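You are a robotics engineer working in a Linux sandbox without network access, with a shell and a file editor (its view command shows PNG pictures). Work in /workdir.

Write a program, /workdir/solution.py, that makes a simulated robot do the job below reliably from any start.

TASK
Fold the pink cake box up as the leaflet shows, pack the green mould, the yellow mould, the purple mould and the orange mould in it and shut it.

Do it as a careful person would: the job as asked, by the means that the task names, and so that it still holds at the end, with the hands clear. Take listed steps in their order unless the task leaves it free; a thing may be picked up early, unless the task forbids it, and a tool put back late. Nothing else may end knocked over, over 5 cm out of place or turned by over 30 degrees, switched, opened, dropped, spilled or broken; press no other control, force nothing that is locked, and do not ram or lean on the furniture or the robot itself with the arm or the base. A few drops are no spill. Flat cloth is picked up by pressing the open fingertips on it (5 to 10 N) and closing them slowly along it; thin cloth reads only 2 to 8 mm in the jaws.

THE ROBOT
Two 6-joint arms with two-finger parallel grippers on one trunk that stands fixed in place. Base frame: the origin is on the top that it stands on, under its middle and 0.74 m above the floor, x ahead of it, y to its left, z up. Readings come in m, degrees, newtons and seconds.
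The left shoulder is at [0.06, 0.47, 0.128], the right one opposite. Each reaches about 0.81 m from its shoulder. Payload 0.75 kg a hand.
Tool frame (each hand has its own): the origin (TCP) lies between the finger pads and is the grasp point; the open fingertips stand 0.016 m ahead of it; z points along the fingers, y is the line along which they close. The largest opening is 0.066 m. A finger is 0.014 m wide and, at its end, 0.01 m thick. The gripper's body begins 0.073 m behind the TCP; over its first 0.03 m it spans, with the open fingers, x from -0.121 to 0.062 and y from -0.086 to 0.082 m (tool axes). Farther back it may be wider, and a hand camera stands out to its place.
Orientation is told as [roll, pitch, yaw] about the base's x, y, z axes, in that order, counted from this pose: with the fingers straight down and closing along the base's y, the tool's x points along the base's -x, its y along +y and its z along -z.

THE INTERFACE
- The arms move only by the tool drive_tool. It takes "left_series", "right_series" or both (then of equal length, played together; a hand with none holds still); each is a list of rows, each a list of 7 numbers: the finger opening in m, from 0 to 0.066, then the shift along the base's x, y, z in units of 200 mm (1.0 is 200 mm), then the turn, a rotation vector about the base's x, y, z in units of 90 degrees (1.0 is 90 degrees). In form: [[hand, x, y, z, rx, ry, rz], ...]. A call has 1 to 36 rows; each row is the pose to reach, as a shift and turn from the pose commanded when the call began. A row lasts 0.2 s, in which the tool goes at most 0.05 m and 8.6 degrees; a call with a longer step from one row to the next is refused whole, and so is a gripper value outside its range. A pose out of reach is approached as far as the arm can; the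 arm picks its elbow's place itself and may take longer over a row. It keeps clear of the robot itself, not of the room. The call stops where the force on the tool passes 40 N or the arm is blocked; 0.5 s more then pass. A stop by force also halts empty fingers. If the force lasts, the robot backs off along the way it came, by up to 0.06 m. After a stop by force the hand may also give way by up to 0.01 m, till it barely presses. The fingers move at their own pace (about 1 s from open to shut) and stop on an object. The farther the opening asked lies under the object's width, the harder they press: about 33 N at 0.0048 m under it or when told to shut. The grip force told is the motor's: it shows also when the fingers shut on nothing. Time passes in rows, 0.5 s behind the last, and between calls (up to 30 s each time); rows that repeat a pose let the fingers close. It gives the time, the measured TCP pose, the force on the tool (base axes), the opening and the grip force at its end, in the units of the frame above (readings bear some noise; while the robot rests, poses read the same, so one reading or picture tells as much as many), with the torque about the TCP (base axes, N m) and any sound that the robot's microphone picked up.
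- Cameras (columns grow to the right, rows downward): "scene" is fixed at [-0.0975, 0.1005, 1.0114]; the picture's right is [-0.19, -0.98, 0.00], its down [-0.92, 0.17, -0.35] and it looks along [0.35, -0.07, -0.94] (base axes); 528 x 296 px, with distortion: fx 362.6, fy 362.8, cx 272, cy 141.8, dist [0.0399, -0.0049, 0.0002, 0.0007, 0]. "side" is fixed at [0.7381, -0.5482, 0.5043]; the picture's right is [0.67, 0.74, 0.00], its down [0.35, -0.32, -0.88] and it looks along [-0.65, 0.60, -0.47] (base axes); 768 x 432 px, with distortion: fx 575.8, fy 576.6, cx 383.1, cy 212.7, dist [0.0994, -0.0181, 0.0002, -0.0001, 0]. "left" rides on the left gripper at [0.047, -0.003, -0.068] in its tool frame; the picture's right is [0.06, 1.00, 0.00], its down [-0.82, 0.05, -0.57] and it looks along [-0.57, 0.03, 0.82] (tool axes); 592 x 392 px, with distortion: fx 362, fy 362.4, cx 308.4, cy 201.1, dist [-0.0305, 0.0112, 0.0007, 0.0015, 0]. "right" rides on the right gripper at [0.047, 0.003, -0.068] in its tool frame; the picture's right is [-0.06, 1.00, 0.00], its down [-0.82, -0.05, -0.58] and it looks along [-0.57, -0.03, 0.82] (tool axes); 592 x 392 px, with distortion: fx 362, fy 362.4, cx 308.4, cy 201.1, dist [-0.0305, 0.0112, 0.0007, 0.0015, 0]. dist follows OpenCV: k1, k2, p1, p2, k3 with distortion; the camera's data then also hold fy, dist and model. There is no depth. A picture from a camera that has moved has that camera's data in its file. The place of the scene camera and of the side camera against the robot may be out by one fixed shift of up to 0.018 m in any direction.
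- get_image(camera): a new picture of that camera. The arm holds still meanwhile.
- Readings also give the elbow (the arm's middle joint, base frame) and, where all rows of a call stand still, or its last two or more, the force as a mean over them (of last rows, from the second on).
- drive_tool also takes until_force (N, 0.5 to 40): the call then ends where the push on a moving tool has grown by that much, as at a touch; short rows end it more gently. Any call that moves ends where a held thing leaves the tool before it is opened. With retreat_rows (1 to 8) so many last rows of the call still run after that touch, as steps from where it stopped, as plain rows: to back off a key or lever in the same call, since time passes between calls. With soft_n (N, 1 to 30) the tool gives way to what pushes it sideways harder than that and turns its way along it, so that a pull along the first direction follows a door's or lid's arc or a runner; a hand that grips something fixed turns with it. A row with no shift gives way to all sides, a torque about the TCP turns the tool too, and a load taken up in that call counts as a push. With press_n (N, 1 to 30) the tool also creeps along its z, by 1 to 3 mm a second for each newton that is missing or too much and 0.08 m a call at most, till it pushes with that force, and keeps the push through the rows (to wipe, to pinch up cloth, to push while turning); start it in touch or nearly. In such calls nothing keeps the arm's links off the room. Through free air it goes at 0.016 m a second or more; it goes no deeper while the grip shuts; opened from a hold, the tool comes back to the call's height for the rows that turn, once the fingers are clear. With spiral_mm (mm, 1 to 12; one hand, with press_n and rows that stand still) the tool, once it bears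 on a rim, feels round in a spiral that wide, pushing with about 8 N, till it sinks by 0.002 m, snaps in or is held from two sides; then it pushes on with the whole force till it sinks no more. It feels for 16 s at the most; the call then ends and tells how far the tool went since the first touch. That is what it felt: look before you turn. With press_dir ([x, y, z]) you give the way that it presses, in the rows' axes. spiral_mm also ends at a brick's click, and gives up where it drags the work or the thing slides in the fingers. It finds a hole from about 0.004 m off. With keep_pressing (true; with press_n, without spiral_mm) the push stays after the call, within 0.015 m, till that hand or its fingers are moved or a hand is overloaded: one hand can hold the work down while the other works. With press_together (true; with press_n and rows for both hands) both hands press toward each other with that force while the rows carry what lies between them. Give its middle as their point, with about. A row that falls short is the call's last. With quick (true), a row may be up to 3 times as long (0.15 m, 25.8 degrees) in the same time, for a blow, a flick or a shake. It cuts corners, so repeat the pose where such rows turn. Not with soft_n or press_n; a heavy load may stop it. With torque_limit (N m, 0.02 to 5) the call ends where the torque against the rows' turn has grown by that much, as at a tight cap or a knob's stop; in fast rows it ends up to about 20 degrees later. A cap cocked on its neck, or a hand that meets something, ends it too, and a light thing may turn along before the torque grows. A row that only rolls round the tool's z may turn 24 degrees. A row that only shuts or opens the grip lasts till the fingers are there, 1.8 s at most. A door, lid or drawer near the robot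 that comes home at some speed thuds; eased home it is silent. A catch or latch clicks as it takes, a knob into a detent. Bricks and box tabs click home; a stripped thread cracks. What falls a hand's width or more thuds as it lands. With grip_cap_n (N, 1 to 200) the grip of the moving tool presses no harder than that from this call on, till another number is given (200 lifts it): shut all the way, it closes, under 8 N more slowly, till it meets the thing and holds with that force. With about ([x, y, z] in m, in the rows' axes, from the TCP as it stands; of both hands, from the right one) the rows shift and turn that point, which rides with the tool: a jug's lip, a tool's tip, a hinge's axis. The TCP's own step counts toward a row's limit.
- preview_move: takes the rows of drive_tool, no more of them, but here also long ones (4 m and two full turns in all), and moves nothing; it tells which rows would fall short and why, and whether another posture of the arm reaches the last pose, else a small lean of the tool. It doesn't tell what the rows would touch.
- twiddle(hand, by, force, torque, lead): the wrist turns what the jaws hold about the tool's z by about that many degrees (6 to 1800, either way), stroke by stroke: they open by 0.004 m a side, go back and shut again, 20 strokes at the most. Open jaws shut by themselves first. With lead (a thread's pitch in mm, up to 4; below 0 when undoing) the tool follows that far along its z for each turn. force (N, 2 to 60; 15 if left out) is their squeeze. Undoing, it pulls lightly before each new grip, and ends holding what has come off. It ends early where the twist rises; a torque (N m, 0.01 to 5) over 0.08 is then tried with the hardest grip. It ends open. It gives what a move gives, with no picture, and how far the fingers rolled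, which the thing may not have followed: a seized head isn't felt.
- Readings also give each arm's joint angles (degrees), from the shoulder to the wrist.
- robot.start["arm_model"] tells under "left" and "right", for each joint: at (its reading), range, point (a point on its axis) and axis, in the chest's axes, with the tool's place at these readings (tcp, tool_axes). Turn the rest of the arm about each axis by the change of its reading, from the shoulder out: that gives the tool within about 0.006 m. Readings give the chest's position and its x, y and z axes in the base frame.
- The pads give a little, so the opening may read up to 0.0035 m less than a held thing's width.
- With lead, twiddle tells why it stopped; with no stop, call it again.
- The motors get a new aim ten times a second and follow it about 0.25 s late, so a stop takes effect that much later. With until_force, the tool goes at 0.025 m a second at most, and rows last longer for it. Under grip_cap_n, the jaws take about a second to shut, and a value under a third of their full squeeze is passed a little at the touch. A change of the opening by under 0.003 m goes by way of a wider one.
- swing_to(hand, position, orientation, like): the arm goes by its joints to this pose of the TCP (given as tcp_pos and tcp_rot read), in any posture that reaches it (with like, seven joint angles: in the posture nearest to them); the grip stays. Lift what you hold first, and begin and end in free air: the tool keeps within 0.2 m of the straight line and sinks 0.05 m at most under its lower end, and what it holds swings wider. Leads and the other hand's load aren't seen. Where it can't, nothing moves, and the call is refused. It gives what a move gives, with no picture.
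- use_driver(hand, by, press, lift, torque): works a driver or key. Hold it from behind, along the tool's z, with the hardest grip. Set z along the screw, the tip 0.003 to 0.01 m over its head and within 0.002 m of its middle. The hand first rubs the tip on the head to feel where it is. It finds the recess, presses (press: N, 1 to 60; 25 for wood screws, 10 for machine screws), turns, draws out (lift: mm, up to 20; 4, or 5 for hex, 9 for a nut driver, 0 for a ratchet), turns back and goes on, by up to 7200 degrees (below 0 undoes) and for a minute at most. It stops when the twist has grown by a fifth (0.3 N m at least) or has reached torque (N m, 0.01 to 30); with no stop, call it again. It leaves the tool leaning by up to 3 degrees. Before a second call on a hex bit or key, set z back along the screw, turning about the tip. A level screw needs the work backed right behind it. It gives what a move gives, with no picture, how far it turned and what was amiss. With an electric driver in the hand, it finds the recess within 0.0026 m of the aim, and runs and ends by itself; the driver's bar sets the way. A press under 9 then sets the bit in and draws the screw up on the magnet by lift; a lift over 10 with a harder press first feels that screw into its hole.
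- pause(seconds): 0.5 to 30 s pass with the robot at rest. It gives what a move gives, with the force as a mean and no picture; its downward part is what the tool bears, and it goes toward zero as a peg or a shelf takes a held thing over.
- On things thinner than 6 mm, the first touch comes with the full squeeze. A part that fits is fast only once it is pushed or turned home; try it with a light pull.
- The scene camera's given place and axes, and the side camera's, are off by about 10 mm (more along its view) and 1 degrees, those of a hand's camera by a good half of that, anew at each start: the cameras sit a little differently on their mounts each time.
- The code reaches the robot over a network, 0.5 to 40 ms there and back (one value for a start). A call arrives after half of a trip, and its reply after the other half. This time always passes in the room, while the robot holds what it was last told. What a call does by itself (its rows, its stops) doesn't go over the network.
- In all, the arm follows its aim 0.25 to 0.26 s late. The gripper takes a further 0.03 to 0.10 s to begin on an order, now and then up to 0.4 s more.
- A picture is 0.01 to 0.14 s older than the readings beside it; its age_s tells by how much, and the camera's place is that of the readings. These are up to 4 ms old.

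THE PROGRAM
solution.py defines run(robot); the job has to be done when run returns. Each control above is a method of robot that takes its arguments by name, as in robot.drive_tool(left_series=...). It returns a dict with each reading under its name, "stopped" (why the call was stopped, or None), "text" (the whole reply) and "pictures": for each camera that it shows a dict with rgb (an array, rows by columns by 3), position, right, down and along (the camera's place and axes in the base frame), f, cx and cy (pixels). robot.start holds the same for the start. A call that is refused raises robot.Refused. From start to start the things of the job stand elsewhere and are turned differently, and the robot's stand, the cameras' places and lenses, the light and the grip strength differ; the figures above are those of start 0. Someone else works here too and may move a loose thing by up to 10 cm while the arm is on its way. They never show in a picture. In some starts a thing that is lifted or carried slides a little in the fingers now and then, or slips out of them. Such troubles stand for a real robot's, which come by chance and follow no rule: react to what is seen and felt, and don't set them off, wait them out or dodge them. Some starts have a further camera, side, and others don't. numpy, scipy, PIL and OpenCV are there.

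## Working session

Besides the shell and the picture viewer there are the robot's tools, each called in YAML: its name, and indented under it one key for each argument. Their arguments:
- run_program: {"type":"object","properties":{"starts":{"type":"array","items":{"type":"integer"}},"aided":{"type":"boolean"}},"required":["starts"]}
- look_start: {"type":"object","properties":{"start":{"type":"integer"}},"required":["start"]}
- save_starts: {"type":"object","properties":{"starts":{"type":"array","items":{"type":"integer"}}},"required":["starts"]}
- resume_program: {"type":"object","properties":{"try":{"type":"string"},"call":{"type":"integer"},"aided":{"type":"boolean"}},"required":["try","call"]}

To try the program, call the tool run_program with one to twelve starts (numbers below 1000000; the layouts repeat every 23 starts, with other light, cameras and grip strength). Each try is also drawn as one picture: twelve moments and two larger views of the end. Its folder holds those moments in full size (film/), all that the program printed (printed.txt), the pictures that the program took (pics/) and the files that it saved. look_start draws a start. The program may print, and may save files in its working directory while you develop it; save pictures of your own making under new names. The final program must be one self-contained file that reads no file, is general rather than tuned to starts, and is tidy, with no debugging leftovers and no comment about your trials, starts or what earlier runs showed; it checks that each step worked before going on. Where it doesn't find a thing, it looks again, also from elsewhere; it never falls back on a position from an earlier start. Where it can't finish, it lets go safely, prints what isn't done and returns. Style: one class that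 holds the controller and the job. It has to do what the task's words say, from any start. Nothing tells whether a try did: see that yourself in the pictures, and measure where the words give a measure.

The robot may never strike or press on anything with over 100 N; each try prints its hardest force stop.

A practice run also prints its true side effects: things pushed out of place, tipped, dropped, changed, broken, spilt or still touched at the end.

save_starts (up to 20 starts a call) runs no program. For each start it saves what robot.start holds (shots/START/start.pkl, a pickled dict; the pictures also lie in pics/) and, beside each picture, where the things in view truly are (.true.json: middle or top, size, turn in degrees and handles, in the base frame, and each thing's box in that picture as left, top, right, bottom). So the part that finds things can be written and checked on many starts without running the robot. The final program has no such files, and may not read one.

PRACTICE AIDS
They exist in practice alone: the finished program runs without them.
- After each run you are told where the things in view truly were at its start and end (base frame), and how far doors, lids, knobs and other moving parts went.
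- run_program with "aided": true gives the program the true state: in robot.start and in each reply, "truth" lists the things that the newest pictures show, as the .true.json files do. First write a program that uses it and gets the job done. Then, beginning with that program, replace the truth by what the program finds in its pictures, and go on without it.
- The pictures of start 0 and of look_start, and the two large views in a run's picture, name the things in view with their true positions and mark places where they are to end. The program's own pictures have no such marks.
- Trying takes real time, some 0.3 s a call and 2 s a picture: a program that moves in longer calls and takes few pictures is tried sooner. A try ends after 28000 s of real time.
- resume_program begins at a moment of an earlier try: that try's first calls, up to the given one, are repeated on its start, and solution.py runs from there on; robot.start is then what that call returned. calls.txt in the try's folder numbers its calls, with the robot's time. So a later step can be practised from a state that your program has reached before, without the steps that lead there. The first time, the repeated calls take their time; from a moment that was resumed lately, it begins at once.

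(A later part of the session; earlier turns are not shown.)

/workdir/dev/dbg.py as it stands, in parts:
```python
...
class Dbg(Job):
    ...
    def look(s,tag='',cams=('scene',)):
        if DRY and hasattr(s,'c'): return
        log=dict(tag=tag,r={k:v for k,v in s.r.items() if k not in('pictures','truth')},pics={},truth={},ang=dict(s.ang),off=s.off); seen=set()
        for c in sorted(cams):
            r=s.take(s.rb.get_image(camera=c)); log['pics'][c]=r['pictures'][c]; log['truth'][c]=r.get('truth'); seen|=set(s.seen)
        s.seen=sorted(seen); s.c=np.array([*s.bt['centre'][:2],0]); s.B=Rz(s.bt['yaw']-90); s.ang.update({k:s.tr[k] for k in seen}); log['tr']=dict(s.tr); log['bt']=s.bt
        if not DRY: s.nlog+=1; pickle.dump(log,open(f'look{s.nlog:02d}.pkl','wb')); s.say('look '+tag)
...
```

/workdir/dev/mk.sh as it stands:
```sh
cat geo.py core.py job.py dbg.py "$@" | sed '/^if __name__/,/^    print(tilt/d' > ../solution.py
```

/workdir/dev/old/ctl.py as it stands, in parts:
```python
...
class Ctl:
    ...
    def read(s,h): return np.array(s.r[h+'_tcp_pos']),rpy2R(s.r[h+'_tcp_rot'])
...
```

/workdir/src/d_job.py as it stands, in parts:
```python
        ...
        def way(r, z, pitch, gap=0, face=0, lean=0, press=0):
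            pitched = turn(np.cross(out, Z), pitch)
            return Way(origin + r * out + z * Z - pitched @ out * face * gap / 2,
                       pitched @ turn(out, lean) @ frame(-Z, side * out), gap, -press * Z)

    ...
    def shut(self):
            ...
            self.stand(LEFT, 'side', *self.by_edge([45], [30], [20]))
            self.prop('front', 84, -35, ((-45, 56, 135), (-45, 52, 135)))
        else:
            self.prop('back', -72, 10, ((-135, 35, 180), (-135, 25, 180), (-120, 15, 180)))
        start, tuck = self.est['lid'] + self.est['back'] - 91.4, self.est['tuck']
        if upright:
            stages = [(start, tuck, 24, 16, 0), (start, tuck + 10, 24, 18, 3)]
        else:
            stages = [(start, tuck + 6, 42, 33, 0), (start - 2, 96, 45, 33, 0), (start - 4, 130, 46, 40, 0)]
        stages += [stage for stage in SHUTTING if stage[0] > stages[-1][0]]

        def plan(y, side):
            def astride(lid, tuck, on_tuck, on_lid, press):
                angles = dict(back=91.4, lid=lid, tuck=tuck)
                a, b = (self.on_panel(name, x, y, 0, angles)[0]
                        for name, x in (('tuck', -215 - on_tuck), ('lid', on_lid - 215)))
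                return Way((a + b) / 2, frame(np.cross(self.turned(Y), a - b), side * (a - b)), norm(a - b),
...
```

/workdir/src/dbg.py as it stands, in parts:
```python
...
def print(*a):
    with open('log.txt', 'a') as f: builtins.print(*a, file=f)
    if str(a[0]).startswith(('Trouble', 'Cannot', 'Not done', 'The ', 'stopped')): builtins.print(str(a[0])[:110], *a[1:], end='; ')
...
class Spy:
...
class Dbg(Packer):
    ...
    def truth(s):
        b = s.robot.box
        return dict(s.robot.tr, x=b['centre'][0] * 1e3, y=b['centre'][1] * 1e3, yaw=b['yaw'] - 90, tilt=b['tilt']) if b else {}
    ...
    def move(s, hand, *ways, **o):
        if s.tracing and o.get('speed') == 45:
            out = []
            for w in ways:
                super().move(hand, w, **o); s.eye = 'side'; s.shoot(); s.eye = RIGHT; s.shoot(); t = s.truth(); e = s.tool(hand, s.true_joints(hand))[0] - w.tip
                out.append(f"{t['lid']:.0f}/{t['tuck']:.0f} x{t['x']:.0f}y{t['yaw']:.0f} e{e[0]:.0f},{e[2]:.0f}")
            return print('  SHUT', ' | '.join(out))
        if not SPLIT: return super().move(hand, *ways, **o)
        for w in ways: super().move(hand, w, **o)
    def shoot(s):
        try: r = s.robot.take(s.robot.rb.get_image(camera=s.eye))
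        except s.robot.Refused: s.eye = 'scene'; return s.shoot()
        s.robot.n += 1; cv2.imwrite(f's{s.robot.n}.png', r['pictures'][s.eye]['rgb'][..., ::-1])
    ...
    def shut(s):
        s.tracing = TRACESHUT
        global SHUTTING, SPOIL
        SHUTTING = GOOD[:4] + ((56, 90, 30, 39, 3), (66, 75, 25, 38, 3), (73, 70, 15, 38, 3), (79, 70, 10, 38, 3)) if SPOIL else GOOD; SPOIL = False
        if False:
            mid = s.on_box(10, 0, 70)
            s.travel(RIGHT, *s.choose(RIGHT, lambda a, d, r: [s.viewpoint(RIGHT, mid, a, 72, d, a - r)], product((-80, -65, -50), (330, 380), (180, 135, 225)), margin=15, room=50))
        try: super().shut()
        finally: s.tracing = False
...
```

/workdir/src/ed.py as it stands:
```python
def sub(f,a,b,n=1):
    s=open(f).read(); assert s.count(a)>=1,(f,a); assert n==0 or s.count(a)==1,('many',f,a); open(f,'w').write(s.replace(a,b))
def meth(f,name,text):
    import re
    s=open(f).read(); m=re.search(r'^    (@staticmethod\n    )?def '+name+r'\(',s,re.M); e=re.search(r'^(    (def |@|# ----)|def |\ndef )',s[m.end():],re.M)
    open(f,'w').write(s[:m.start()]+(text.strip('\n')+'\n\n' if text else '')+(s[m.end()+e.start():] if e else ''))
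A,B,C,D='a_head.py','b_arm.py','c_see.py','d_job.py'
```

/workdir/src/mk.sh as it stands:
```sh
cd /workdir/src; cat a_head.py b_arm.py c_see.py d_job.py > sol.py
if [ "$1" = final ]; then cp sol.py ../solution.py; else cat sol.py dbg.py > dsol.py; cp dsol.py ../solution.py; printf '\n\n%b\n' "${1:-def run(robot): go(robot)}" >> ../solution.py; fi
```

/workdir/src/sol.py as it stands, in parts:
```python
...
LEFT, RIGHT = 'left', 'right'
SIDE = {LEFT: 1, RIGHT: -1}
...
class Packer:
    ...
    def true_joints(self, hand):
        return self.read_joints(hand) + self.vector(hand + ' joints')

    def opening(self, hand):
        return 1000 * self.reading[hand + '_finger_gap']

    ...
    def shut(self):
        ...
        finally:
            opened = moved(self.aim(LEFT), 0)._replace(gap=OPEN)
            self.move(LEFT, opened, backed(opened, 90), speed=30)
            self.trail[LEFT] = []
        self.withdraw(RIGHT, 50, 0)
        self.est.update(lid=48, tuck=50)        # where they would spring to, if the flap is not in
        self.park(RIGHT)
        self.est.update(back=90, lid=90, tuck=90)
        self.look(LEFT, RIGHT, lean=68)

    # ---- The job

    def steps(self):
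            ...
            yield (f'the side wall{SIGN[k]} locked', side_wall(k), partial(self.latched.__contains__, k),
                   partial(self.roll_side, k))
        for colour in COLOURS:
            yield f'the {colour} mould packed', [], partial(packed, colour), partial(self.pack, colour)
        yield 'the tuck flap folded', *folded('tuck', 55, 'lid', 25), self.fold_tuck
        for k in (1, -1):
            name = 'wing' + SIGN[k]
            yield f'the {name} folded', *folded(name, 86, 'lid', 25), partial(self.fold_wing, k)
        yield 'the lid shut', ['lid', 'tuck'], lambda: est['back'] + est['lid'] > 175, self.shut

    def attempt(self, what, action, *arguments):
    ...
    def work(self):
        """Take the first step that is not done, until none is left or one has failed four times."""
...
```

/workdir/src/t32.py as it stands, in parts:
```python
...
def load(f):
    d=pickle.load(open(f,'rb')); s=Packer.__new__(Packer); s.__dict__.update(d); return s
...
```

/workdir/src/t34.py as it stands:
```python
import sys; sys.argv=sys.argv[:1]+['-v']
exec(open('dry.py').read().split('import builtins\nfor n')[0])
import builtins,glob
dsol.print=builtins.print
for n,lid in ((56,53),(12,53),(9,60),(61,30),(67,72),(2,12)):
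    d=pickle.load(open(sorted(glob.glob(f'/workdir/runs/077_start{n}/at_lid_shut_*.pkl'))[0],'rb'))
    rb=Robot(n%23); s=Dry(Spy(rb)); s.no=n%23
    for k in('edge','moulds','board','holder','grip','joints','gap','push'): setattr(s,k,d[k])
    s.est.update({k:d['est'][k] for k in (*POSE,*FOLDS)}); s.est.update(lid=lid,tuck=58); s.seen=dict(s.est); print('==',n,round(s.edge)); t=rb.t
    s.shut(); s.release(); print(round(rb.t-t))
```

resume_program:
  try: "079_start246"
  call: 432
  aided: true

```text
start 246: the program crashed; ended at 1041 s after 0 calls; force stops 1, the hardest at 40 N; side effects: none; picture: runs/080_start246/film.png
truly, at the start (base frame, m): pink cake box middle [0.166, -0.018, 0.002], turned 71.0 degrees; mould middle [0.0, 0.26, 0.02], turned -27.0 degrees; pink cake box inside top [0.163, -0.016, 0.003], turned 71.0 degrees; mould middle [0.074, 0.221, 0.02], turned -20.0 degrees; mould middle [0.039, 0.334, 0.02], turned -13.0 degrees; mould middle [0.113, 0.296, 0.02], turned -6.0 degrees; pink cake box front wall middle [0.244, -0.044, 0.002], turned to -0.0 degrees (shut 90.0, open 0.0); pink cake box right front ear middle [0.285, 0.077, 0.002], turned to -0.0 degrees (shut 90.0, open 0.0); pink cake box right outer wall middle [0.211, 0.111, 0.002], turned to -0.0 degrees (shut 90.0, open 0.0); pink cake box right wall top middle [0.221, 0.141, 0.002], turned to 0.0 degrees (shut 90.0, open 0.0); pink cake box right inner wall middle [0.231, 0.17, 0.002], turned to 0.0 degrees (shut 90.0, open 0.0); pink cake box right back ear middle [0.132, 0.13, 0.002], turned to 0.0 degrees (shut 90.0, open 0.0); pink cake box left front ear middle [0.201, -0.165, 0.002], turned to -0.0 degrees (shut 90.0, open 0.0); pink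 cake box back wall middle [0.089, 0.009, 0.002], turned to -0.0 degrees (shut 90.0, open 0.0); pink cake box left outer wall middle [0.122, -0.147, 0.002], turned to -0.0 degrees (shut 90.0, open 0.0); pink cake box left wall top middle [0.112, -0.176, 0.002], turned to 0.0 degrees (shut 90.0, open 0.0)
truly, at the end (base frame, m): pink cake box middle [0.296, 0.017, 0.002], turned 83.0 degrees; mould middle [0.262, -0.044, 0.013], turned 50.0 degrees; pink cake box inside top [0.292, 0.017, 0.003], turned 83.0 degrees; mould middle [0.294, -0.006, 0.013], turned -31.0 degrees; mould middle [0.311, 0.033, 0.013], turned 67.0 degrees; mould middle [0.316, 0.075, 0.013], turned 20.0 degrees; pink cake box right lid wing middle [0.287, 0.115, 0.104], turned to 91.5 degrees (shut 90.0, open 0.0); pink cake box left lid wing middle [0.263, -0.083, 0.105], turned to 71.3 degrees (shut 90.0, open 0.0); pink cake box left front ear middle [0.315, -0.091, 0.029], turned to 89.5 degrees (shut 90.0, open 0.0); pink cake box left wall top middle [0.284, -0.088, 0.057], turned to 94.9 degrees (shut 90.0, open 0.0); pink cake box right wall top middle [0.308, 0.121, 0.058], turned to 84.5 degrees (shut 90.0, open 0.0); pink cake box left outer wall middle [0.283, -0.091, 0.03], turned to 89.5 degrees (shut 90.0, open 0.0); pink cake box left inner wall middle [0.284, -0.084, 0.029], turned to 84.4 degrees (shut 90.0, open 0.0); pink cake box tuck flap middle [0.293, 0.017, 0.16], turned to 73.0 degrees (shut 90.0, open 0.0); pink cake box right front ear middle [0.339, 0.118, 0.029], turned to 89.5 degrees (shut 90.0, open 0.0); pink cake box right outer wall middle [0.308, 0.125, 0.03], turned to 89.5 degrees (shut 90.0, open 0.0)
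truly, parts that move: pink cake box front wall turns from 90 (shut) to 0 (open) degrees: -0 at the start, -0 to 146.8 on the way, 88.6 at the end; pink cake box right front ear turns from 90 (shut) to 0 (open) degrees: -0 at the start, -24.7 to 156.4 on the way, 89.5 at the end; pink cake box right outer wall turns from 90 (shut) to 0 (open) degrees: -0 at the start, -0 to 90.5 on the way, 89.5 at the end; pink cake box right wall top turns from 90 (shut) to 0 (open) degrees: 0 at the start, 0 to 98.2 on the way, 84.5 at the end; pink cake box right inner wall turns from 90 (shut) to 0 (open) degrees: 0 at the start, 0 to 110.5 on the way, 94.8 at the end; pink cake box right back ear turns from 90 (shut) to 0 (open) degrees: 0 at the start, -50.6 to 141.1 on the way, 89.5 at the end; pink cake box left front ear turns from 90 (shut) to 0 (open) degrees: -0 at the start, -24.7 to 156.9 on the way, 89.5 at the end; pink cake box back wall turns from 90 (shut) to 0 (open) degrees: -0 at the start, -0.3 to 154 on the way, 91.4 at the end
Traceback (most recent call last):
  File "solution.py", line 1838, in run
    def run(robot): globals().update(VERBOSE=True, TRACESHUT=True); go(robot, steps=1)
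                                                                    ~~^^^^^^^^^^^^^^^^
  File "solution.py", line 1828, in go
    f = min(sorted(glob.glob('/workdir/runs/*/at_*.pkl')), key=far); d = pickle.load(open(f, 'rb')); r = d['reading']; assert far(f) < 3
                                                                                                                              ^^^^^^^^^^
AssertionError
```

```bash
cd /workdir/src; cat >> dbg.py <<'E'


def again(robot, f, **angles):
    d = pickle.load(open(f, 'rb'))
    s = Dbg.__new__(Dbg); s.robot = Spy(robot); s.robot.n = d.pop('n'); s.__dict__.update(d); s.reading = robot.start
    s.anchored = set(); s.joints = {h: s.true_joints(h) for h in SIDE}; s.gap = {h: s.opening(h) for h in SIDE}
    print('joints', s.joints, d['joints'])
    s.est.update(angles); s.seen.update(angles); s.disturbed = dict(lid=10, tuck=10)
    s.look(LEFT, RIGHT, flaps=['tuck'])
    s.stop_at = None; s.left = 2
    try: s.work()
    except SystemExit: print('stopped at', s.robot.n)
E
sh mk.sh "def run(robot): globals().update(VERBOSE=True, TRACESHUT=True, SPOIL=True); again(robot, '/workdir/runs/079_start246/at_lid_shut_432.pkl', x=296, y=17, yaw=-7, lid=0, tuck=73)"
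```

```text
(no output)
```

resume_program:
  try: "079_start246"
  call: 432
  aided: true

```text
start 246: the program ran to its end; ended at 1178 s after 108 calls; force stops 2, the hardest at 50 N; side effects: none; picture: runs/081_start246/film.png
truly, at the start (base frame, m): pink cake box middle [0.166, -0.018, 0.002], turned 71.0 degrees; mould middle [0.0, 0.26, 0.02], turned -27.0 degrees; pink cake box inside top [0.163, -0.016, 0.003], turned 71.0 degrees; mould middle [0.074, 0.221, 0.02], turned -20.0 degrees; mould middle [0.039, 0.334, 0.02], turned -13.0 degrees; mould middle [0.113, 0.296, 0.02], turned -6.0 degrees; pink cake box front wall middle [0.244, -0.044, 0.002], turned to -0.0 degrees (shut 90.0, open 0.0); pink cake box right front ear middle [0.285, 0.077, 0.002], turned to -0.0 degrees (shut 90.0, open 0.0); pink cake box right outer wall middle [0.211, 0.111, 0.002], turned to -0.0 degrees (shut 90.0, open 0.0); pink cake box right wall top middle [0.221, 0.141, 0.002], turned to 0.0 degrees (shut 90.0, open 0.0); pink cake box right inner wall middle [0.231, 0.17, 0.002], turned to 0.0 degrees (shut 90.0, open 0.0); pink cake box right back ear middle [0.132, 0.13, 0.002], turned to 0.0 degrees (shut 90.0, open 0.0); pink cake box left front ear middle [0.201, -0.165, 0.002], turned to -0.0 degrees (shut 90.0, open 0.0); pink cake box back wall middle [0.089, 0.009, 0.002], turned to -0.0 degrees (shut 90.0, open 0.0); pink cake box left outer wall middle [0.122, -0.147, 0.002], turned to -0.0 degrees (shut 90.0, open 0.0); pink cake box left wall top middle [0.112, -0.176, 0.002], turned to 0.0 degrees (shut 90.0, open 0.0)
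truly, at the end (base frame, m): pink cake box middle [0.277, 0.015, 0.002], turned 83.0 degrees; mould middle [0.244, -0.051, 0.013], turned 51.0 degrees; pink cake box inside top [0.273, 0.016, 0.003], turned 83.0 degrees; mould middle [0.275, -0.006, 0.013], turned -29.0 degrees; mould middle [0.29, 0.036, 0.013], turned 69.0 degrees; mould middle [0.295, 0.08, 0.013], turned 21.0 degrees; pink cake box tuck flap middle [0.275, 0.016, 0.159], turned to 74.6 degrees (shut 90.0, open 0.0); pink cake box right lid wing middle [0.269, 0.114, 0.104], turned to 91.4 degrees (shut 90.0, open 0.0); pink cake box left lid wing middle [0.242, -0.089, 0.105], turned to 58.6 degrees (shut 90.0, open 0.0); pink cake box right wall top middle [0.29, 0.12, 0.058], turned to 84.5 degrees (shut 90.0, open 0.0); pink cake box left wall top middle [0.265, -0.089, 0.057], turned to 95.0 degrees (shut 90.0, open 0.0); pink cake box lid middle [0.238, 0.02, 0.108], turned to 13.1 degrees (shut 90.0, open 0.0); pink cake box right front ear middle [0.32, 0.116, 0.029], turned to 89.5 degrees (shut 90.0, open 0.0); pink cake box left front ear middle [0.295, -0.093, 0.029], turned to 89.5 degrees (shut 90.0, open 0.0); pink cake box right outer wall middle [0.29, 0.123, 0.03], turned to 89.5 degrees (shut 90.0, open 0.0); pink cake box right inner wall middle [0.289, 0.116, 0.031], turned to 94.8 degrees (shut 90.0, open 0.0)
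truly, parts that move: pink cake box front wall turns from 90 (shut) to 0 (open) degrees: -0 at the start, -0 to 88.7 on the way, 88.7 at the end; pink cake box right front ear turns from 90 (shut) to 0 (open) degrees: -0 at the start, -0 to 89.5 on the way, 89.5 at the end; pink cake box right outer wall turns from 90 (shut) to 0 (open) degrees: -0 at the start, -0 to 89.7 on the way, 89.5 at the end; pink cake box right wall top turns from 90 (shut) to 0 (open) degrees: 0 at the start, 0 to 84.6 on the way, 84.5 at the end; pink cake box right inner wall turns from 90 (shut) to 0 (open) degrees: 0 at the start, 0 to 95.9 on the way, 94.8 at the end; pink cake box right back ear turns from 90 (shut) to 0 (open) degrees: 0 at the start, 0 to 0 on the way, 0 at the end; pink cake box left front ear turns from 90 (shut) to 0 (open) degrees: -0 at the start, -0 to 89.5 on the way, 89.5 at the end; pink cake box back wall turns from 90 (shut) to 0 (open) degrees: -0 at the start, -0 to 91.4 on the way, 91.4 at the end
Trouble with getting the lid shut: stopped in row 1 (left hand): the force on the tool passed its limit at 40 ; Trouble with getting the lid shut: stopped in row 1 (left hand): the force on the tool passed its limit at 50 ; stopped at 540;
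```

```bash
cd /workdir/runs; cat $(ls -dt */ | head -1)log.txt | cut -c1-460
```

```text
joints {'left': array([  22.1,   18.7,   77.5,   41.1,   97.9, -112.4]), 'right': array([  25.8,   27.1,   71.8,   38.3,   93.1, -109.3])} {'left': array([  21.6,   21.3,   80.8,   36.9,   92.2, -115. ]), 'right': array([  27. ,   25.4,   73.8,   37.9,   91.1, -109.1])}
  look35 0.86 t1047 (296 19 -6) err[-0.4  1.8  0.9] lid=10[12] tuck=73 i+=100[95] wing-=91[71] top-=88[95] i-=100[84]
  trace 72[73]
lid_shut #439
    STOP #452 stopped in row 3 (left hand): the held thing left the tool; the commanded pose is now the  [array([ 4., -6.,  2.]), array([-1., -0.,  0.])]
    STOP #469 stopped in row 1 (left hand): the force on the tool passed its limit at 40 N (the readings [array([ 0., -1.,  6.]), array([-5., -5., -1.])]
Trouble with getting the lid shut: stopped in row 1 (left hand): the force on the tool passed its limit at 40 N (the readings are from after the stop); the commanded pose is now the measured one
  look36 0.78 t1099 (303 13 -17) err[-0.1  0.8  0.4] i+=100[95] wing-=91[62] top-=88[95]
lid_shut #480
    tight grab_side left (1, 32, 14) margin 10@0 room 2@1
  look37 0.85 t1120 (274 22 0) err[1.2 3.3 0.1] wing-=91[62]
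  look38 0.85 t1132 (271 19 0) err[ 0.1 -0.1  0. ] wing-=91[62] top-=88[95] i-=99[84]
    STOP #529 stopped in row 1 (left hand): the force on the tool passed its limit at 50 N (the readings [array([ 0., -1.,  4.]), array([-1.,  0.,  0.])]
Trouble with getting the lid shut: stopped in row 1 (left hand): the force on the tool passed its limit at 50 N (the readings are from after the stop); the commanded pose is now the measured one
  look39 0.83 t1178 (277 17 -6) err[0.  2.  0.7] wing-=88[59] top-=88[95] i-=100[84]
lid_shut #540
stopped at 540
```

```bash
cd /workdir/src; python3 - <<'E'
from ed import *
sub(D,"""        self.look(LEFT, RIGHT, lean=68)
""","""        self.look(LEFT, RIGHT, lean=68)
        if self.est['lid'] < 25:
            raise RuntimeError('the lid sprang open')
""")
sub(D,"""        yield 'the lid shut', ['lid', 'tuck'], lambda: est['back'] + est['lid'] > 175, self.shut
""","""        yield ('the lid shut', ['lid', 'tuck', 'wing+', 'wing-'], lambda: est['back'] + est['lid'] > 175,
               self.shut)
""")
sub('dbg.py',"if SPOIL else GOOD; SPOIL = False","if SPOIL > 0 else GOOD; SPOIL -= 1")
sub('dbg.py',"s.stop_at = None; s.left = 2","s.stop_at = None; s.left = 5")
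E
sh mk.sh "def run(robot): globals().update(VERBOSE=True, TRACESHUT=True, SPOIL=2); again(robot, '/workdir/runs/079_start246/at_lid_shut_432.pkl', x=296, y=17, yaw=-7, lid=0, tuck=73)"
```

```text
(no output)
```

resume_program:
  try: "079_start246"
  call: 432
  aided: true

```text
start 246: the program ran to its end; ended at 1335 s after 168 calls; force stops 1, the hardest at 40 N; side effects: none; picture: runs/082_start246/film.png
truly, at the start (base frame, m): pink cake box middle [0.166, -0.018, 0.002], turned 71.0 degrees; mould middle [0.0, 0.26, 0.02], turned -27.0 degrees; pink cake box inside top [0.163, -0.016, 0.003], turned 71.0 degrees; mould middle [0.074, 0.221, 0.02], turned -20.0 degrees; mould middle [0.039, 0.334, 0.02], turned -13.0 degrees; mould middle [0.113, 0.296, 0.02], turned -6.0 degrees; pink cake box front wall middle [0.244, -0.044, 0.002], turned to -0.0 degrees (shut 90.0, open 0.0); pink cake box right front ear middle [0.285, 0.077, 0.002], turned to -0.0 degrees (shut 90.0, open 0.0); pink cake box right outer wall middle [0.211, 0.111, 0.002], turned to -0.0 degrees (shut 90.0, open 0.0); pink cake box right wall top middle [0.221, 0.141, 0.002], turned to 0.0 degrees (shut 90.0, open 0.0); pink cake box right inner wall middle [0.231, 0.17, 0.002], turned to 0.0 degrees (shut 90.0, open 0.0); pink cake box right back ear middle [0.132, 0.13, 0.002], turned to 0.0 degrees (shut 90.0, open 0.0); pink cake box left front ear middle [0.201, -0.165, 0.002], turned to -0.0 degrees (shut 90.0, open 0.0); pink cake box back wall middle [0.089, 0.009, 0.002], turned to -0.0 degrees (shut 90.0, open 0.0); pink cake box left outer wall middle [0.122, -0.147, 0.002], turned to -0.0 degrees (shut 90.0, open 0.0); pink cake box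 left wall top middle [0.112, -0.176, 0.002], turned to 0.0 degrees (shut 90.0, open 0.0)
truly, at the end (base frame, m): pink cake box middle [0.265, 0.023, 0.002], turned 84.0 degrees; pink cake box right wall top middle [0.275, 0.128, 0.058], turned to 84.5 degrees (shut 90.0, open 0.0); pink cake box right outer wall middle [0.276, 0.131, 0.03], turned to 89.5 degrees (shut 90.0, open 0.0); pink cake box right inner wall middle [0.275, 0.124, 0.031], turned to 94.7 degrees (shut 90.0, open 0.0); pink cake box right lid wing middle [0.274, 0.119, 0.035], turned to 91.3 degrees (shut 90.0, open 0.0); pink cake box left wall top middle [0.255, -0.082, 0.057], turned to 94.7 degrees (shut 90.0, open 0.0); small white board middle [0.057, 0.278, 0.005], turned -27.0 degrees; pink cake box left outer wall middle [0.255, -0.085, 0.03], turned to 89.5 degrees (shut 90.0, open 0.0); pink cake box left inner wall middle [0.255, -0.078, 0.029], turned to 84.5 degrees (shut 90.0, open 0.0); pink cake box lid middle [0.265, 0.023, 0.055], turned to 91.1 degrees (shut 90.0, open 0.0); pink cake box front wall middle [0.32, 0.018, 0.029], turned to 88.5 degrees (shut 90.0, open 0.0); pink cake box tuck flap middle [0.316, 0.018, 0.028], turned to 88.4 degrees (shut 90.0, open 0.0); pink cake box back wall middle [0.212, 0.028, 0.03], turned to 91.4 degrees (shut 90.0, open 0.0)
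truly, parts that move: pink cake box front wall turns from 90 (shut) to 0 (open) degrees: -0 at the start, -0 to 88.6 on the way, 88.5 at the end; pink cake box right front ear turns from 90 (shut) to 0 (open) degrees: -0 at the start, -0 to 89.5 on the way, 89.5 at the end; pink cake box right outer wall turns from 90 (shut) to 0 (open) degrees: -0 at the start, -0 to 89.8 on the way, 89.5 at the end; pink cake box right wall top turns from 90 (shut) to 0 (open) degrees: 0 at the start, 0 to 84.6 on the way, 84.5 at the end; pink cake box right inner wall turns from 90 (shut) to 0 (open) degrees: 0 at the start, 0 to 95.9 on the way, 94.7 at the end; pink cake box right back ear turns from 90 (shut) to 0 (open) degrees: 0 at the start, 0 to 0 on the way, 0 at the end; pink cake box left front ear turns from 90 (shut) to 0 (open) degrees: -0 at the start, -0 to 89.5 on the way, 89.5 at the end; pink cake box back wall turns from 90 (shut) to 0 (open) degrees: -0 at the start, -0 to 91.4 on the way, 91.4 at the end
Trouble with getting the lid shut: stopped in row 1 (left hand): the force on the tool passed its limit at 40 ; The box is packed and shut.;
```

```bash
cd /workdir/runs; cat $(ls -dt */ | head -1)log.txt | cut -c1-460
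```

```text
joints {'left': array([  22.1,   18.7,   77.5,   41.1,   97.9, -112.4]), 'right': array([  25.8,   27.1,   71.8,   38.3,   93.1, -109.3])} {'left': array([  21.6,   21.3,   80.8,   36.9,   92.2, -115. ]), 'right': array([  27. ,   25.4,   73.8,   37.9,   91.1, -109.1])}
  look35 0.87 t1047 (296 19 -6) err[-0.4  1.7  0.9] lid=9[12] tuck=73 i+=100[95] wing-=91[71] top-=87[95] i-=99[84]
  trace 72[73]
lid_shut #439
    STOP #467 stopped in row 1 (left hand): the force on the tool passed its limit at 40 N (the readings [array([ 2., -4.,  8.]), array([-6., -5.,  0.])]
Trouble with getting the lid shut: stopped in row 1 (left hand): the force on the tool passed its limit at 40 N (the readings are from after the stop); the commanded pose is now the measured one
  look36 0.86 t1099 (303 14 -17) err[-0.9  1.8  0.2] i+=100[95] wing-=63 top-=87[95]
  trace 92[91]
  trace 68[63]
wing-_folded #478
    tight grab_side left (1, 32, 14) margin 10@0 room 2@1
  look37 0.92 t1125 (275 23 0) err[0.1 3.3 0.3] i-=99[84]
  look38 0.90 t1156 (271 22 -0) err[0.1 4.1 1. ] wing-=83[74] top-=87[95] i-=99[84]
  trace 75[74]
wing-_folded #494
  look39 0.93 t1188 (271 22 0) err[1.  4.2 0.1] wing-=93 top-=87[95] i-=99[84]
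  trace 95[93]
lid_shut #502
  look40 0.91 t1201 (267 19 -0) err[0.1 0.1 0.9] i+=100[95] top-=87[95] i-=99[84]
  SHUT 11/73 x267y-1 e-1,-0 | 14/81 x265y0 e2,-2 | 18/91 x262y1 e2,-2 | 27/112 x263y1 e-0,-3 | 37/133 x266y0 e2,-2 | 49/127 x266y0 e2,0 | 56/89 x265y0 e-3,0 | 66/76 x266y0 e-2,-1 | 71/77 x267y-1 e-0,3 | 74/71 x265y-2 e-2,5 | 79/52 x259y-4 e-8,4 | 86/30 x256y-5 e-9,4
  look41 0.84 t1257 (266 23 -7) err[0.2 1.6 0.7] lid=52 tuck=51 i+=100[95] top-=87[95] i-=99[84]
lid_shut #558
  SHUT 54/56 x266y-8 e-1,0 | 59/78 x263y-6 e5,0 | 61/103 x260y-4 e10,1 | 65/104 x260y-5 e9,3 | 69/103 x261y-5 e3,-0 | 76/100 x262y-5 e1,-2 | 81/97 x263y-5 e0,-1 | 86/94 x265y-5 e-4,-4 | 91/88 x265y-6 e-3,-3
  look42 0.92 t1326 (265 25 -5) err[-0.3  1.6  0.9] lid=91 tuck=90 i+=100[95] top-=87[95] i-=99[84]
The box is packed and shut.
```

```bash
cd /workdir/src; python3 - <<'E'
from ed import *
sub(D,"(start - 2, 96, 45, 33, 0), (start - 4, 130, 46, 40, 0)]","(start - 5, 105, 45, 33, 0), (start - 8, 145, 48, 44, 0)]")
sub('dbg.py',"s.eye = 'side'; s.shoot(); s.eye = RIGHT; s.shoot(); t = s.truth()","s.eye = 'side'; s.shoot(); t = s.truth()")
E
grep -n "start - 8" d_job.py
sh mk.sh "def run(robot): globals().update(VERBOSE=True, TRACESHUT=True, SPOIL=1); again(robot, '/workdir/runs/079_start246/at_lid_shut_432.pkl', x=296, y=17, yaw=-7, lid=0, tuck=73, **{'wing-': 70})"
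```

```text
645:            stages = [(start, tuck + 6, 42, 33, 0), (start - 5, 105, 45, 33, 0), (start - 8, 145, 48, 44, 0)]
```

resume_program:
  try: "079_start246"
  call: 432
  aided: true

```text
start 246: the program ran to its end; ended at 1236 s after 100 calls; force stops 0; side effects: none; picture: runs/083_start246/film.png
truly, at the start (base frame, m): pink cake box middle [0.166, -0.018, 0.002], turned 71.0 degrees; mould middle [0.0, 0.26, 0.02], turned -27.0 degrees; pink cake box inside top [0.163, -0.016, 0.003], turned 71.0 degrees; mould middle [0.074, 0.221, 0.02], turned -20.0 degrees; mould middle [0.039, 0.334, 0.02], turned -13.0 degrees; mould middle [0.113, 0.296, 0.02], turned -6.0 degrees; pink cake box front wall middle [0.244, -0.044, 0.002], turned to -0.0 degrees (shut 90.0, open 0.0); pink cake box right front ear middle [0.285, 0.077, 0.002], turned to -0.0 degrees (shut 90.0, open 0.0); pink cake box right outer wall middle [0.211, 0.111, 0.002], turned to -0.0 degrees (shut 90.0, open 0.0); pink cake box right wall top middle [0.221, 0.141, 0.002], turned to 0.0 degrees (shut 90.0, open 0.0); pink cake box right inner wall middle [0.231, 0.17, 0.002], turned to 0.0 degrees (shut 90.0, open 0.0); pink cake box right back ear middle [0.132, 0.13, 0.002], turned to 0.0 degrees (shut 90.0, open 0.0); pink cake box left front ear middle [0.201, -0.165, 0.002], turned to -0.0 degrees (shut 90.0, open 0.0); pink cake box back wall middle [0.089, 0.009, 0.002], turned to -0.0 degrees (shut 90.0, open 0.0); pink cake box left outer wall middle [0.122, -0.147, 0.002], turned to -0.0 degrees (shut 90.0, open 0.0); pink cake box left wall top middle [0.112, -0.176, 0.002], turned to 0.0 degrees (shut 90.0, open 0.0)
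truly, at the end (base frame, m): pink cake box middle [0.27, 0.022, 0.002], turned 86.0 degrees; pink cake box right wall top middle [0.278, 0.127, 0.058], turned to 84.5 degrees (shut 90.0, open 0.0); pink cake box right outer wall middle [0.278, 0.13, 0.03], turned to 89.5 degrees (shut 90.0, open 0.0); pink cake box right front ear middle [0.309, 0.124, 0.029], turned to 89.5 degrees (shut 90.0, open 0.0); pink cake box right inner wall middle [0.278, 0.123, 0.031], turned to 94.8 degrees (shut 90.0, open 0.0); pink cake box right lid wing middle [0.277, 0.118, 0.035], turned to 91.4 degrees (shut 90.0, open 0.0); pink cake box left wall top middle [0.262, -0.083, 0.057], turned to 94.7 degrees (shut 90.0, open 0.0); small white board middle [0.057, 0.278, 0.005], turned -27.0 degrees; pink cake box left outer wall middle [0.262, -0.086, 0.03], turned to 89.5 degrees (shut 90.0, open 0.0); pink cake box left inner wall middle [0.262, -0.079, 0.029], turned to 84.5 degrees (shut 90.0, open 0.0); pink cake box lid middle [0.27, 0.022, 0.055], turned to 91.1 degrees (shut 90.0, open 0.0); pink cake box front wall middle [0.325, 0.018, 0.029], turned to 88.5 degrees (shut 90.0, open 0.0); pink cake box tuck flap middle [0.321, 0.018, 0.028], turned to 88.4 degrees (shut 90.0, open 0.0); pink cake box back wall middle [0.217, 0.026, 0.03], turned to 91.4 degrees (shut 90.0, open 0.0)
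truly, parts that move: pink cake box front wall turns from 90 (shut) to 0 (open) degrees: -0 at the start, -0 to 88.6 on the way, 88.5 at the end; pink cake box right front ear turns from 90 (shut) to 0 (open) degrees: -0 at the start, -0 to 89.5 on the way, 89.5 at the end; pink cake box right outer wall turns from 90 (shut) to 0 (open) degrees: -0 at the start, -0 to 89.6 on the way, 89.5 at the end; pink cake box right wall top turns from 90 (shut) to 0 (open) degrees: 0 at the start, 0 to 84.6 on the way, 84.5 at the end; pink cake box right inner wall turns from 90 (shut) to 0 (open) degrees: 0 at the start, 0 to 96 on the way, 94.8 at the end; pink cake box right back ear turns from 90 (shut) to 0 (open) degrees: 0 at the start, 0 to 0 on the way, 0 at the end; pink cake box left front ear turns from 90 (shut) to 0 (open) degrees: -0 at the start, -0 to 89.5 on the way, 89.5 at the end; pink cake box back wall turns from 90 (shut) to 0 (open) degrees: -0 at the start, -0 to 91.4 on the way, 91.4 at the end
The box is packed and shut.;
```

```bash
cd /workdir/runs; cat $(ls -dt */ | head -1)log.txt | cut -c1-460
```

```text
joints {'left': array([  22.1,   18.7,   77.5,   41.1,   97.9, -112.4]), 'right': array([  25.8,   27.1,   71.8,   38.3,   93.1, -109.3])} {'left': array([  21.6,   21.3,   80.8,   36.9,   92.2, -115. ]), 'right': array([  27. ,   25.4,   73.8,   37.9,   91.1, -109.1])}
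  look35 0.90 t1047 (296 19 -6) err[-0.2  1.7  0.9] lid=10[12] tuck=73 i+=100[95] wing-=71 top-=87[95] i-=99[84]
  trace 72[73]
wing-_folded #439
    tight grab_side left (1, 32, 14) margin 23@0 room 2@1
  look36 0.93 t1066 (276 23 0) err[0.2 3.4 0.4]
  look37 0.92 t1095 (276 24 1) err[0.9 4.6 0.6] wing-=94 top-=87[95] i-=99[84]
  trace 95[94]
lid_shut #455
  look38 0.92 t1108 (273 19 1) err[0.3 0.2 0.6] i+=100[95] top-=87[95] i-=99[84]
  SHUT 10/73 x273y0 e-0,0 | 13/79 x271y1 e1,-1 | 16/95 x271y1 e1,-2 | 24/112 x273y1 e1,-1 | 36/118 x273y1 e5,0 | 48/120 x271y1 e3,0 | 56/94 x272y0 e-3,-0 | 66/80 x274y0 e-2,-0 | 70/79 x274y-1 e-0,4 | 73/76 x273y-1 e-1,6 | 79/50 x264y-3 e-9,4 | 86/27 x262y-5 e-10,3
  look39 0.82 t1161 (272 22 -7) err[-0.2  2.5  0.5] lid=52 tuck=52 i+=100[95] top-=88[95]
lid_shut #499
  SHUT 54/55 x272y-7 e1,1 | 57/82 x268y-5 e7,2 | 63/112 x265y-4 e13,2 | 67/103 x263y-4 e8,-4 | 71/102 x264y-4 e2,-2 | 76/100 x267y-4 e1,-1 | 81/97 x267y-4 e0,-1 | 86/93 x270y-4 e-3,-4 | 91/88 x270y-4 e-3,-3
  look40 0.91 t1226 (270 23 -4) err[-0.4  1.5  0.1] lid=89 tuck=90 top-=87[95] i-=99[84]
The box is packed and shut.
```

```bash
cd /workdir/src; python3 - <<'E'
from ed import *
sub(D,"""            stages = [(start, tuck + 6, 42, 33, 0), (start - 5, 105, 45, 33, 0), (start - 8, 145, 48, 44, 0)]
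""","""            # One finger has to bend the flap alone, so it aims beyond by as much as the arm gives way.
            stages = [(start, tuck + 6, 42, 33, 0), (start - 5, 105, 45, 33, 0),
                      (start - 8, 145, 48, 44, 0)]
""")
E
sed -n 630,682p d_job.py
sh mk.sh "def run(robot): go(robot)"; export OMP_NUM_THREADS=1; timeout 300 python3 t34.py 2>&1 | cut -c1-200; tail -5 log.txt; sh mk.sh final; cd ..; awk 'length>108' solution.py | wc -l; grep -nE "truth|pickle|open\(|imwrite|debug" solution.py; python3 -c "import ast;ast.parse(open('solution.py').read())"; python3 -m pyflakes solution.py 2>&1 | head; cp solution.py tmp/final_084.py; mkdir -p tmp/bak084; cp src/[abcd]_*.py tmp/bak084/; wc -l solution.py
```

```text
        self.travel(RIGHT, ways[0])
        self.move(RIGHT, ways[1], speed=50)

    def shut(self):
        """With the fingers astride the tuck flap's crease, steer the flap in and press the lid down."""
        upright = self.est['lid'] < 25
        if upright:
            self.stand(LEFT, 'side', *self.by_edge([45], [30], [20]))
            self.prop('front', 84, -35, ((-45, 56, 135), (-45, 52, 135)))
        else:
            self.prop('back', -72, 10, ((-135, 35, 180), (-135, 25, 180), (-120, 15, 180)))
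        start, tuck = self.est['lid'] + self.est['back'] - 91.4, self.est['tuck']
        if upright:
            stages = [(start, tuck, 24, 16, 0), (start, tuck + 10, 24, 18, 3)]
        else:
            # One finger has to bend the flap alone, so it aims beyond by as much as the arm gives way.
            stages = [(start, tuck + 6, 42, 33, 0), (start - 5, 105, 45, 33, 0),
                      (start - 8, 145, 48, 44, 0)]
        stages += [stage for stage in SHUTTING if stage[0] > stages[-1][0]]

        def plan(y, side):
            def astride(lid, tuck, on_tuck, on_lid, press):
                angles = dict(back=91.4, lid=lid, tuck=tuck)
                a, b = (self.on_panel(name, x, y, 0, angles)[0]
                        for name, x in (('tuck', -215 - on_tuck), ('lid', on_lid - 215)))
                return Way((a + b) / 2, frame(np.cross(self.turned(Y), a - b), side * (a - b)), norm(a - b),
                           -press * Z)

            def on_top(lid, press):
                point = self.on_panel('lid', -178, y, 0, dict(back=91.4, lid=lid))[0]
                return Way(point + self.turned(33 * X), self.turned(frame(-Z, side * X)), OPEN, -press * Z)

            ways = [on_top(start, 0)] if start > 68 else [*starmap(astride, stages), on_top(83, 5)]
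            return [moved(backed(ways[0], 15), 25 * Z), *ways, on_top(89, 6)]

        ways = self.choose(LEFT, plan, product((30, 50), (1, -1)), touch=('lid', 'tuck'))
        self.travel(LEFT, ways[0])
        try:
            self.move(LEFT, *ways[1:], speed=45)
            self.wait(12)
        finally:
            opened = moved(self.aim(LEFT), 0)._replace(gap=OPEN)
            self.move(LEFT, opened, backed(opened, 90), speed=30)
            self.trail[LEFT] = []
        self.withdraw(RIGHT, 50, 0)
        self.est.update(lid=48, tuck=50)        # where they would spring to, if the flap is not in
        self.park(RIGHT)
        self.est.update(back=90, lid=90, tuck=90)
        self.look(LEFT, RIGHT, lean=68)
        if self.est['lid'] < 25:
            raise RuntimeError('the lid sprang open')

    # ---- The job
    tight prop right (-120, 15, 180) margin 17@1 room 12@0
    tight prop right (-135, 25, 180) margin 34@1 room 11@1
57
== 67 364
52
== 2 360
62
0
python3.13: No module named pyflakes
1701 solution.py
```

run_program:
  starts: [346,348,349,351,352,353,354,357,358,361,363,365]
  aided: false

```text
start 346: the program ran to its end; ended at 1030 s after 400 calls; force stops 0; side effects: none; picture: runs/084_start346/film.png
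truly, at the start (base frame, m): pink cake box middle [0.217, -0.036, 0.002], turned 126.0 degrees; mould middle [0.157, 0.227, 0.02], turned 42.0 degrees; pink cake box inside top [0.214, -0.039, 0.003], turned 126.0 degrees; mould middle [0.22, 0.283, 0.02], turned 49.0 degrees; mould middle [0.101, 0.289, 0.02], turned 56.0 degrees; mould middle [0.164, 0.345, 0.02], turned 63.0 degrees; pink cake box front wall middle [0.283, 0.012, 0.002], turned to -0.0 degrees (shut 90.0, open 0.0); pink cake box right front ear middle [0.207, 0.115, 0.002], turned to -0.0 degrees (shut 90.0, open 0.0); pink cake box left front ear middle [0.358, -0.093, 0.002], turned to -0.0 degrees (shut 90.0, open 0.0); pink cake box right outer wall middle [0.137, 0.074, 0.002], turned to -0.0 degrees (shut 90.0, open 0.0); pink cake box left outer wall middle [0.297, -0.147, 0.002], turned to -0.0 degrees (shut 90.0, open 0.0); pink cake box back wall middle [0.15, -0.084, 0.002], turned to -0.0 degrees (shut 90.0, open 0.0); pink cake box right wall top middle [0.119, 0.1, 0.002], turned to 0.0 degrees (shut 90.0, open 0.0); pink cake box left wall top middle [0.315, -0.172, 0.002], turned to 0.0 degrees (shut 90.0, open 0.0); pink cake box right back ear middle [0.076, 0.021, 0.002], turned to 0.0 degrees (shut 90.0, open 0.0); pink cake box left back ear middle [0.227, -0.188, 0.002], turned to 0.0 degrees (shut 90.0, open 0.0)
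truly, at the end (base frame, m): pink cake box middle [0.261, 0.027, 0.002], turned 90.0 degrees; mould middle [0.246, -0.038, 0.013], turned -41.0 degrees; pink cake box inside top [0.257, 0.027, 0.003], turned 90.0 degrees; mould middle [0.249, 0.006, 0.013], turned 51.0 degrees; mould middle [0.252, 0.049, 0.013], turned 79.0 degrees; mould middle [0.25, 0.095, 0.013], turned 65.0 degrees; small white board middle [0.16, 0.285, 0.005], turned 42.0 degrees; pink cake box right wall top middle [0.261, 0.132, 0.058], turned to 86.9 degrees (shut 90.0, open 0.0); pink cake box right front ear middle [0.292, 0.132, 0.029], turned to 89.5 degrees (shut 90.0, open 0.0); pink cake box right outer wall middle [0.261, 0.135, 0.03], turned to 89.5 degrees (shut 90.0, open 0.0); pink cake box right inner wall middle [0.261, 0.128, 0.03], turned to 92.4 degrees (shut 90.0, open 0.0); pink cake box right lid wing middle [0.26, 0.123, 0.035], turned to 91.4 degrees (shut 90.0, open 0.0); pink cake box right back ear middle [0.231, 0.132, 0.028], turned to 89.5 degrees (shut 90.0, open 0.0); pink cake box left wall top middle [0.262, -0.079, 0.058], turned to 85.0 degrees (shut 90.0, open 0.0); pink cake box left front ear middle [0.293, -0.078, 0.029], turned to 89.5 degrees (shut 90.0, open 0.0); pink cake box left outer wall middle [0.262, -0.082, 0.03], turned to 89.5 degrees (shut 90.0, open 0.0)
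truly, parts that move: pink cake box front wall turns from 90 (shut) to 0 (open) degrees: -0 at the start, -0 to 147.3 on the way, 88.1 at the end; pink cake box right front ear turns from 90 (shut) to 0 (open) degrees: -0 at the start, -26.2 to 156.1 on the way, 89.5 at the end; pink cake box left front ear turns from 90 (shut) to 0 (open) degrees: -0 at the start, -26.2 to 159.1 on the way, 89.5 at the end; pink cake box right outer wall turns from 90 (shut) to 0 (open) degrees: -0 at the start, -0 to 90.6 on the way, 89.5 at the end; pink cake box left outer wall turns from 90 (shut) to 0 (open) degrees: -0 at the start, -0 to 90.6 on the way, 89.5 at the end; pink cake box back wall turns from 90 (shut) to 0 (open) degrees: -0 at the start, -0.2 to 154.6 on the way, 91.4 at the end; pink cake box right wall top turns from 90 (shut) to 0 (open) degrees: 0 at the start, 0 to 98.8 on the way, 86.9 at the end; pink cake box left wall top turns from 90 (shut) to 0 (open) degrees: 0 at the start, 0 to 98.7 on the way, 85 at the end
The box is packed and shut.

start 348: the program ran to its end; ended at 1004 s after 403 calls; force stops 0; side effects: none; picture: runs/084_start348/film.png
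truly, at the start (base frame, m): pink cake box middle [0.189, -0.058, 0.002], turned 99.0 degrees; mould middle [0.146, 0.341, 0.021], turned -140.0 degrees; pink cake box inside top [0.185, -0.058, 0.003], turned 99.0 degrees; mould middle [0.082, 0.287, 0.021], turned -133.0 degrees; mould middle [0.2, 0.277, 0.021], turned -126.0 degrees; mould middle [0.136, 0.223, 0.021], turned -119.0 degrees; small white board middle [0.141, 0.282, 0.005], turned -140.0 degrees; pink cake box left inner wall middle [0.218, -0.254, 0.002], turned to -0.0 degrees (shut 90.0, open 0.0); pink cake box left wall top middle [0.214, -0.224, 0.002], turned to -0.0 degrees (shut 90.0, open 0.0); pink cake box left front ear middle [0.288, -0.173, 0.002], turned to -0.0 degrees (shut 90.0, open 0.0); pink cake box right inner wall middle [0.159, 0.139, 0.002], turned to -0.0 degrees (shut 90.0, open 0.0); pink cake box left outer wall middle [0.209, -0.193, 0.002], turned to -0.0 degrees (shut 90.0, open 0.0); pink cake box right front ear middle [0.25, 0.081, 0.002], turned to -0.0 degrees (shut 90.0, open 0.0); pink cake box right wall top middle [0.164, 0.108, 0.002], turned to -0.0 degrees (shut 90.0, open 0.0); pink cake box right outer wall middle [0.169, 0.077, 0.002], turned to 0.0 degrees (shut 90.0, open 0.0); pink cake box left back ear middle [0.128, -0.197, 0.002], turned to 0.0 degrees (shut 90.0, open 0.0)
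truly, at the end (base frame, m): pink cake box middle [0.261, 0.021, 0.002], turned 90.0 degrees; mould middle [0.243, -0.043, 0.013], turned -118.0 degrees; pink cake box inside top [0.257, 0.021, 0.003], turned 90.0 degrees; mould middle [0.245, 0.001, 0.013], turned -103.0 degrees; mould middle [0.248, 0.044, 0.013], turned -120.0 degrees; mould middle [0.247, 0.087, 0.013], turned -147.0 degrees; small white board middle [0.14, 0.28, 0.005], turned -140.0 degrees; pink cake box right wall top middle [0.26, 0.126, 0.058], turned to 85.7 degrees (shut 90.0, open 0.0); pink cake box right front ear middle [0.292, 0.126, 0.029], turned to 89.5 degrees (shut 90.0, open 0.0); pink cake box right outer wall middle [0.26, 0.13, 0.03], turned to 89.5 degrees (shut 90.0, open 0.0); pink cake box right inner wall middle [0.26, 0.123, 0.031], turned to 94.1 degrees (shut 90.0, open 0.0); pink cake box right lid wing middle [0.26, 0.117, 0.035], turned to 92.1 degrees (shut 90.0, open 0.0); pink cake box right back ear middle [0.231, 0.126, 0.028], turned to 89.5 degrees (shut 90.0, open 0.0); pink cake box left wall top middle [0.261, -0.084, 0.058], turned to 86.2 degrees (shut 90.0, open 0.0); pink cake box left front ear middle [0.293, -0.084, 0.029], turned to 89.5 degrees (shut 90.0, open 0.0); pink cake box left outer wall middle [0.261, -0.087, 0.03], turned to 89.5 degrees (shut 90.0, open 0.0)
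truly, parts that move: pink cake box left inner wall turns from 90 (shut) to 0 (open) degrees: -0 at the start, -0 to 111.4 on the way, 93.4 at the end; pink cake box left wall top turns from 90 (shut) to 0 (open) degrees: -0 at the start, -0 to 98.7 on the way, 86.2 at the end; pink cake box left front ear turns from 90 (shut) to 0 (open) degrees: -0 at the start, -27.8 to 158 on the way, 89.5 at the end; pink cake box right inner wall turns from 90 (shut) to 0 (open) degrees: -0 at the start, -0.1 to 111.5 on the way, 94.1 at the end; pink cake box left outer wall turns from 90 (shut) to 0 (open) degrees: -0 at the start, -0 to 90.6 on the way, 89.5 at the end; pink cake box right front ear turns from 90 (shut) to 0 (open) degrees: -0 at the start, -27.8 to 154.5 on the way, 89.5 at the end; pink cake box right wall top turns from 90 (shut) to 0 (open) degrees: -0 at the start, -0 to 98.5 on the way, 85.7 at the end; pink cake box right outer wall turns from 90 (shut) to 0 (open) degrees: 0 at the start, 0 to 90.5 on the way, 89.5 at the end
The box is packed and shut.

start 349: the program ran to its end; ended at 1021 s after 400 calls; force stops 0; side effects: none; picture: runs/084_start349/film.png
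truly, at the start (base frame, m): pink cake box middle [0.21, -0.105, 0.002], turned 67.0 degrees; mould middle [0.106, 0.249, 0.02], turned -68.0 degrees; pink cake box inside top [0.206, -0.104, 0.003], turned 67.0 degrees; mould middle [0.137, 0.171, 0.02], turned -61.0 degrees; mould middle [0.184, 0.28, 0.02], turned -54.0 degrees; mould middle [0.215, 0.202, 0.02], turned -47.0 degrees; pink cake box left front ear middle [0.234, -0.255, 0.002], turned to -0.0 degrees (shut 90.0, open 0.0); pink cake box left inner wall middle [0.132, -0.288, 0.002], turned to 0.0 degrees (shut 90.0, open 0.0); pink cake box left wall top middle [0.144, -0.26, 0.002], turned to 0.0 degrees (shut 90.0, open 0.0); pink cake box left outer wall middle [0.157, -0.231, 0.002], turned to -0.0 degrees (shut 90.0, open 0.0); small white board middle [0.16, 0.226, 0.005], turned -68.0 degrees; pink cake box front wall middle [0.285, -0.137, 0.002], turned to -0.0 degrees (shut 90.0, open 0.0); pink cake box right inner wall middle [0.288, 0.077, 0.002], turned to 0.0 degrees (shut 90.0, open 0.0)
truly, at the end (base frame, m): pink cake box middle [0.264, 0.027, 0.002], turned 91.0 degrees; mould middle [0.254, -0.04, 0.013], turned -48.0 degrees; pink cake box inside top [0.26, 0.026, 0.003], turned 91.0 degrees; mould middle [0.253, 0.005, 0.013], turned -157.0 degrees; mould middle [0.25, 0.049, 0.013], turned -59.0 degrees; mould middle [0.251, 0.096, 0.013], turned -75.0 degrees; pink cake box right wall top middle [0.263, 0.132, 0.058], turned to 86.8 degrees (shut 90.0, open 0.0); small white board middle [0.158, 0.226, 0.005], turned -67.0 degrees; pink cake box right front ear middle [0.294, 0.132, 0.029], turned to 89.5 degrees (shut 90.0, open 0.0); pink cake box right outer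 wall middle [0.263, 0.135, 0.03], turned to 89.5 degrees (shut 90.0, open 0.0); pink cake box right inner wall middle [0.263, 0.128, 0.03], turned to 93.2 degrees (shut 90.0, open 0.0); pink cake box right lid wing middle [0.263, 0.123, 0.035], turned to 91.6 degrees (shut 90.0, open 0.0); pink cake box right back ear middle [0.233, 0.131, 0.028], turned to 89.5 degrees (shut 90.0, open 0.0); pink cake box left wall top middle [0.266, -0.079, 0.058], turned to 86.1 degrees (shut 90.0, open 0.0); pink cake box left front ear middle [0.297, -0.078, 0.029], turned to 89.5 degrees (shut 90.0, open 0.0); pink cake box left outer wall middle [0.266, -0.082, 0.03], turned to 89.5 degrees (shut 90.0, open 0.0)
truly, parts that move: pink cake box left front ear turns from 90 (shut) to 0 (open) degrees: -0 at the start, -26 to 157.6 on the way, 89.5 at the end; pink cake box left inner wall turns from 90 (shut) to 0 (open) degrees: 0 at the start, 0 to 112.1 on the way, 93.5 at the end; pink cake box left wall top turns from 90 (shut) to 0 (open) degrees: 0 at the start, 0 to 98.7 on the way, 86.1 at the end; pink cake box left outer wall turns from 90 (shut) to 0 (open) degrees: -0 at the start, -0 to 90.6 on the way, 89.5 at the end; pink cake box front wall turns from 90 (shut) to 0 (open) degrees: -0 at the start, -0 to 147.2 on the way, 88.4 at the end; pink cake box right inner wall turns from 90 (shut) to 0 (open) degrees: 0 at the start, 0 to 112.3 on the way, 93.2 at the end; pink cake box left back ear turns from 90 (shut) to 0 (open) degrees: 0 at the start, -36 to 145.7 on the way, 89.5 at the end; pink cake box back wall turns from 90 (shut) to 0 (open) degrees: -0 at the start, -0.5 to 155.4 on the way, 91.4 at the end
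The box is packed and shut.

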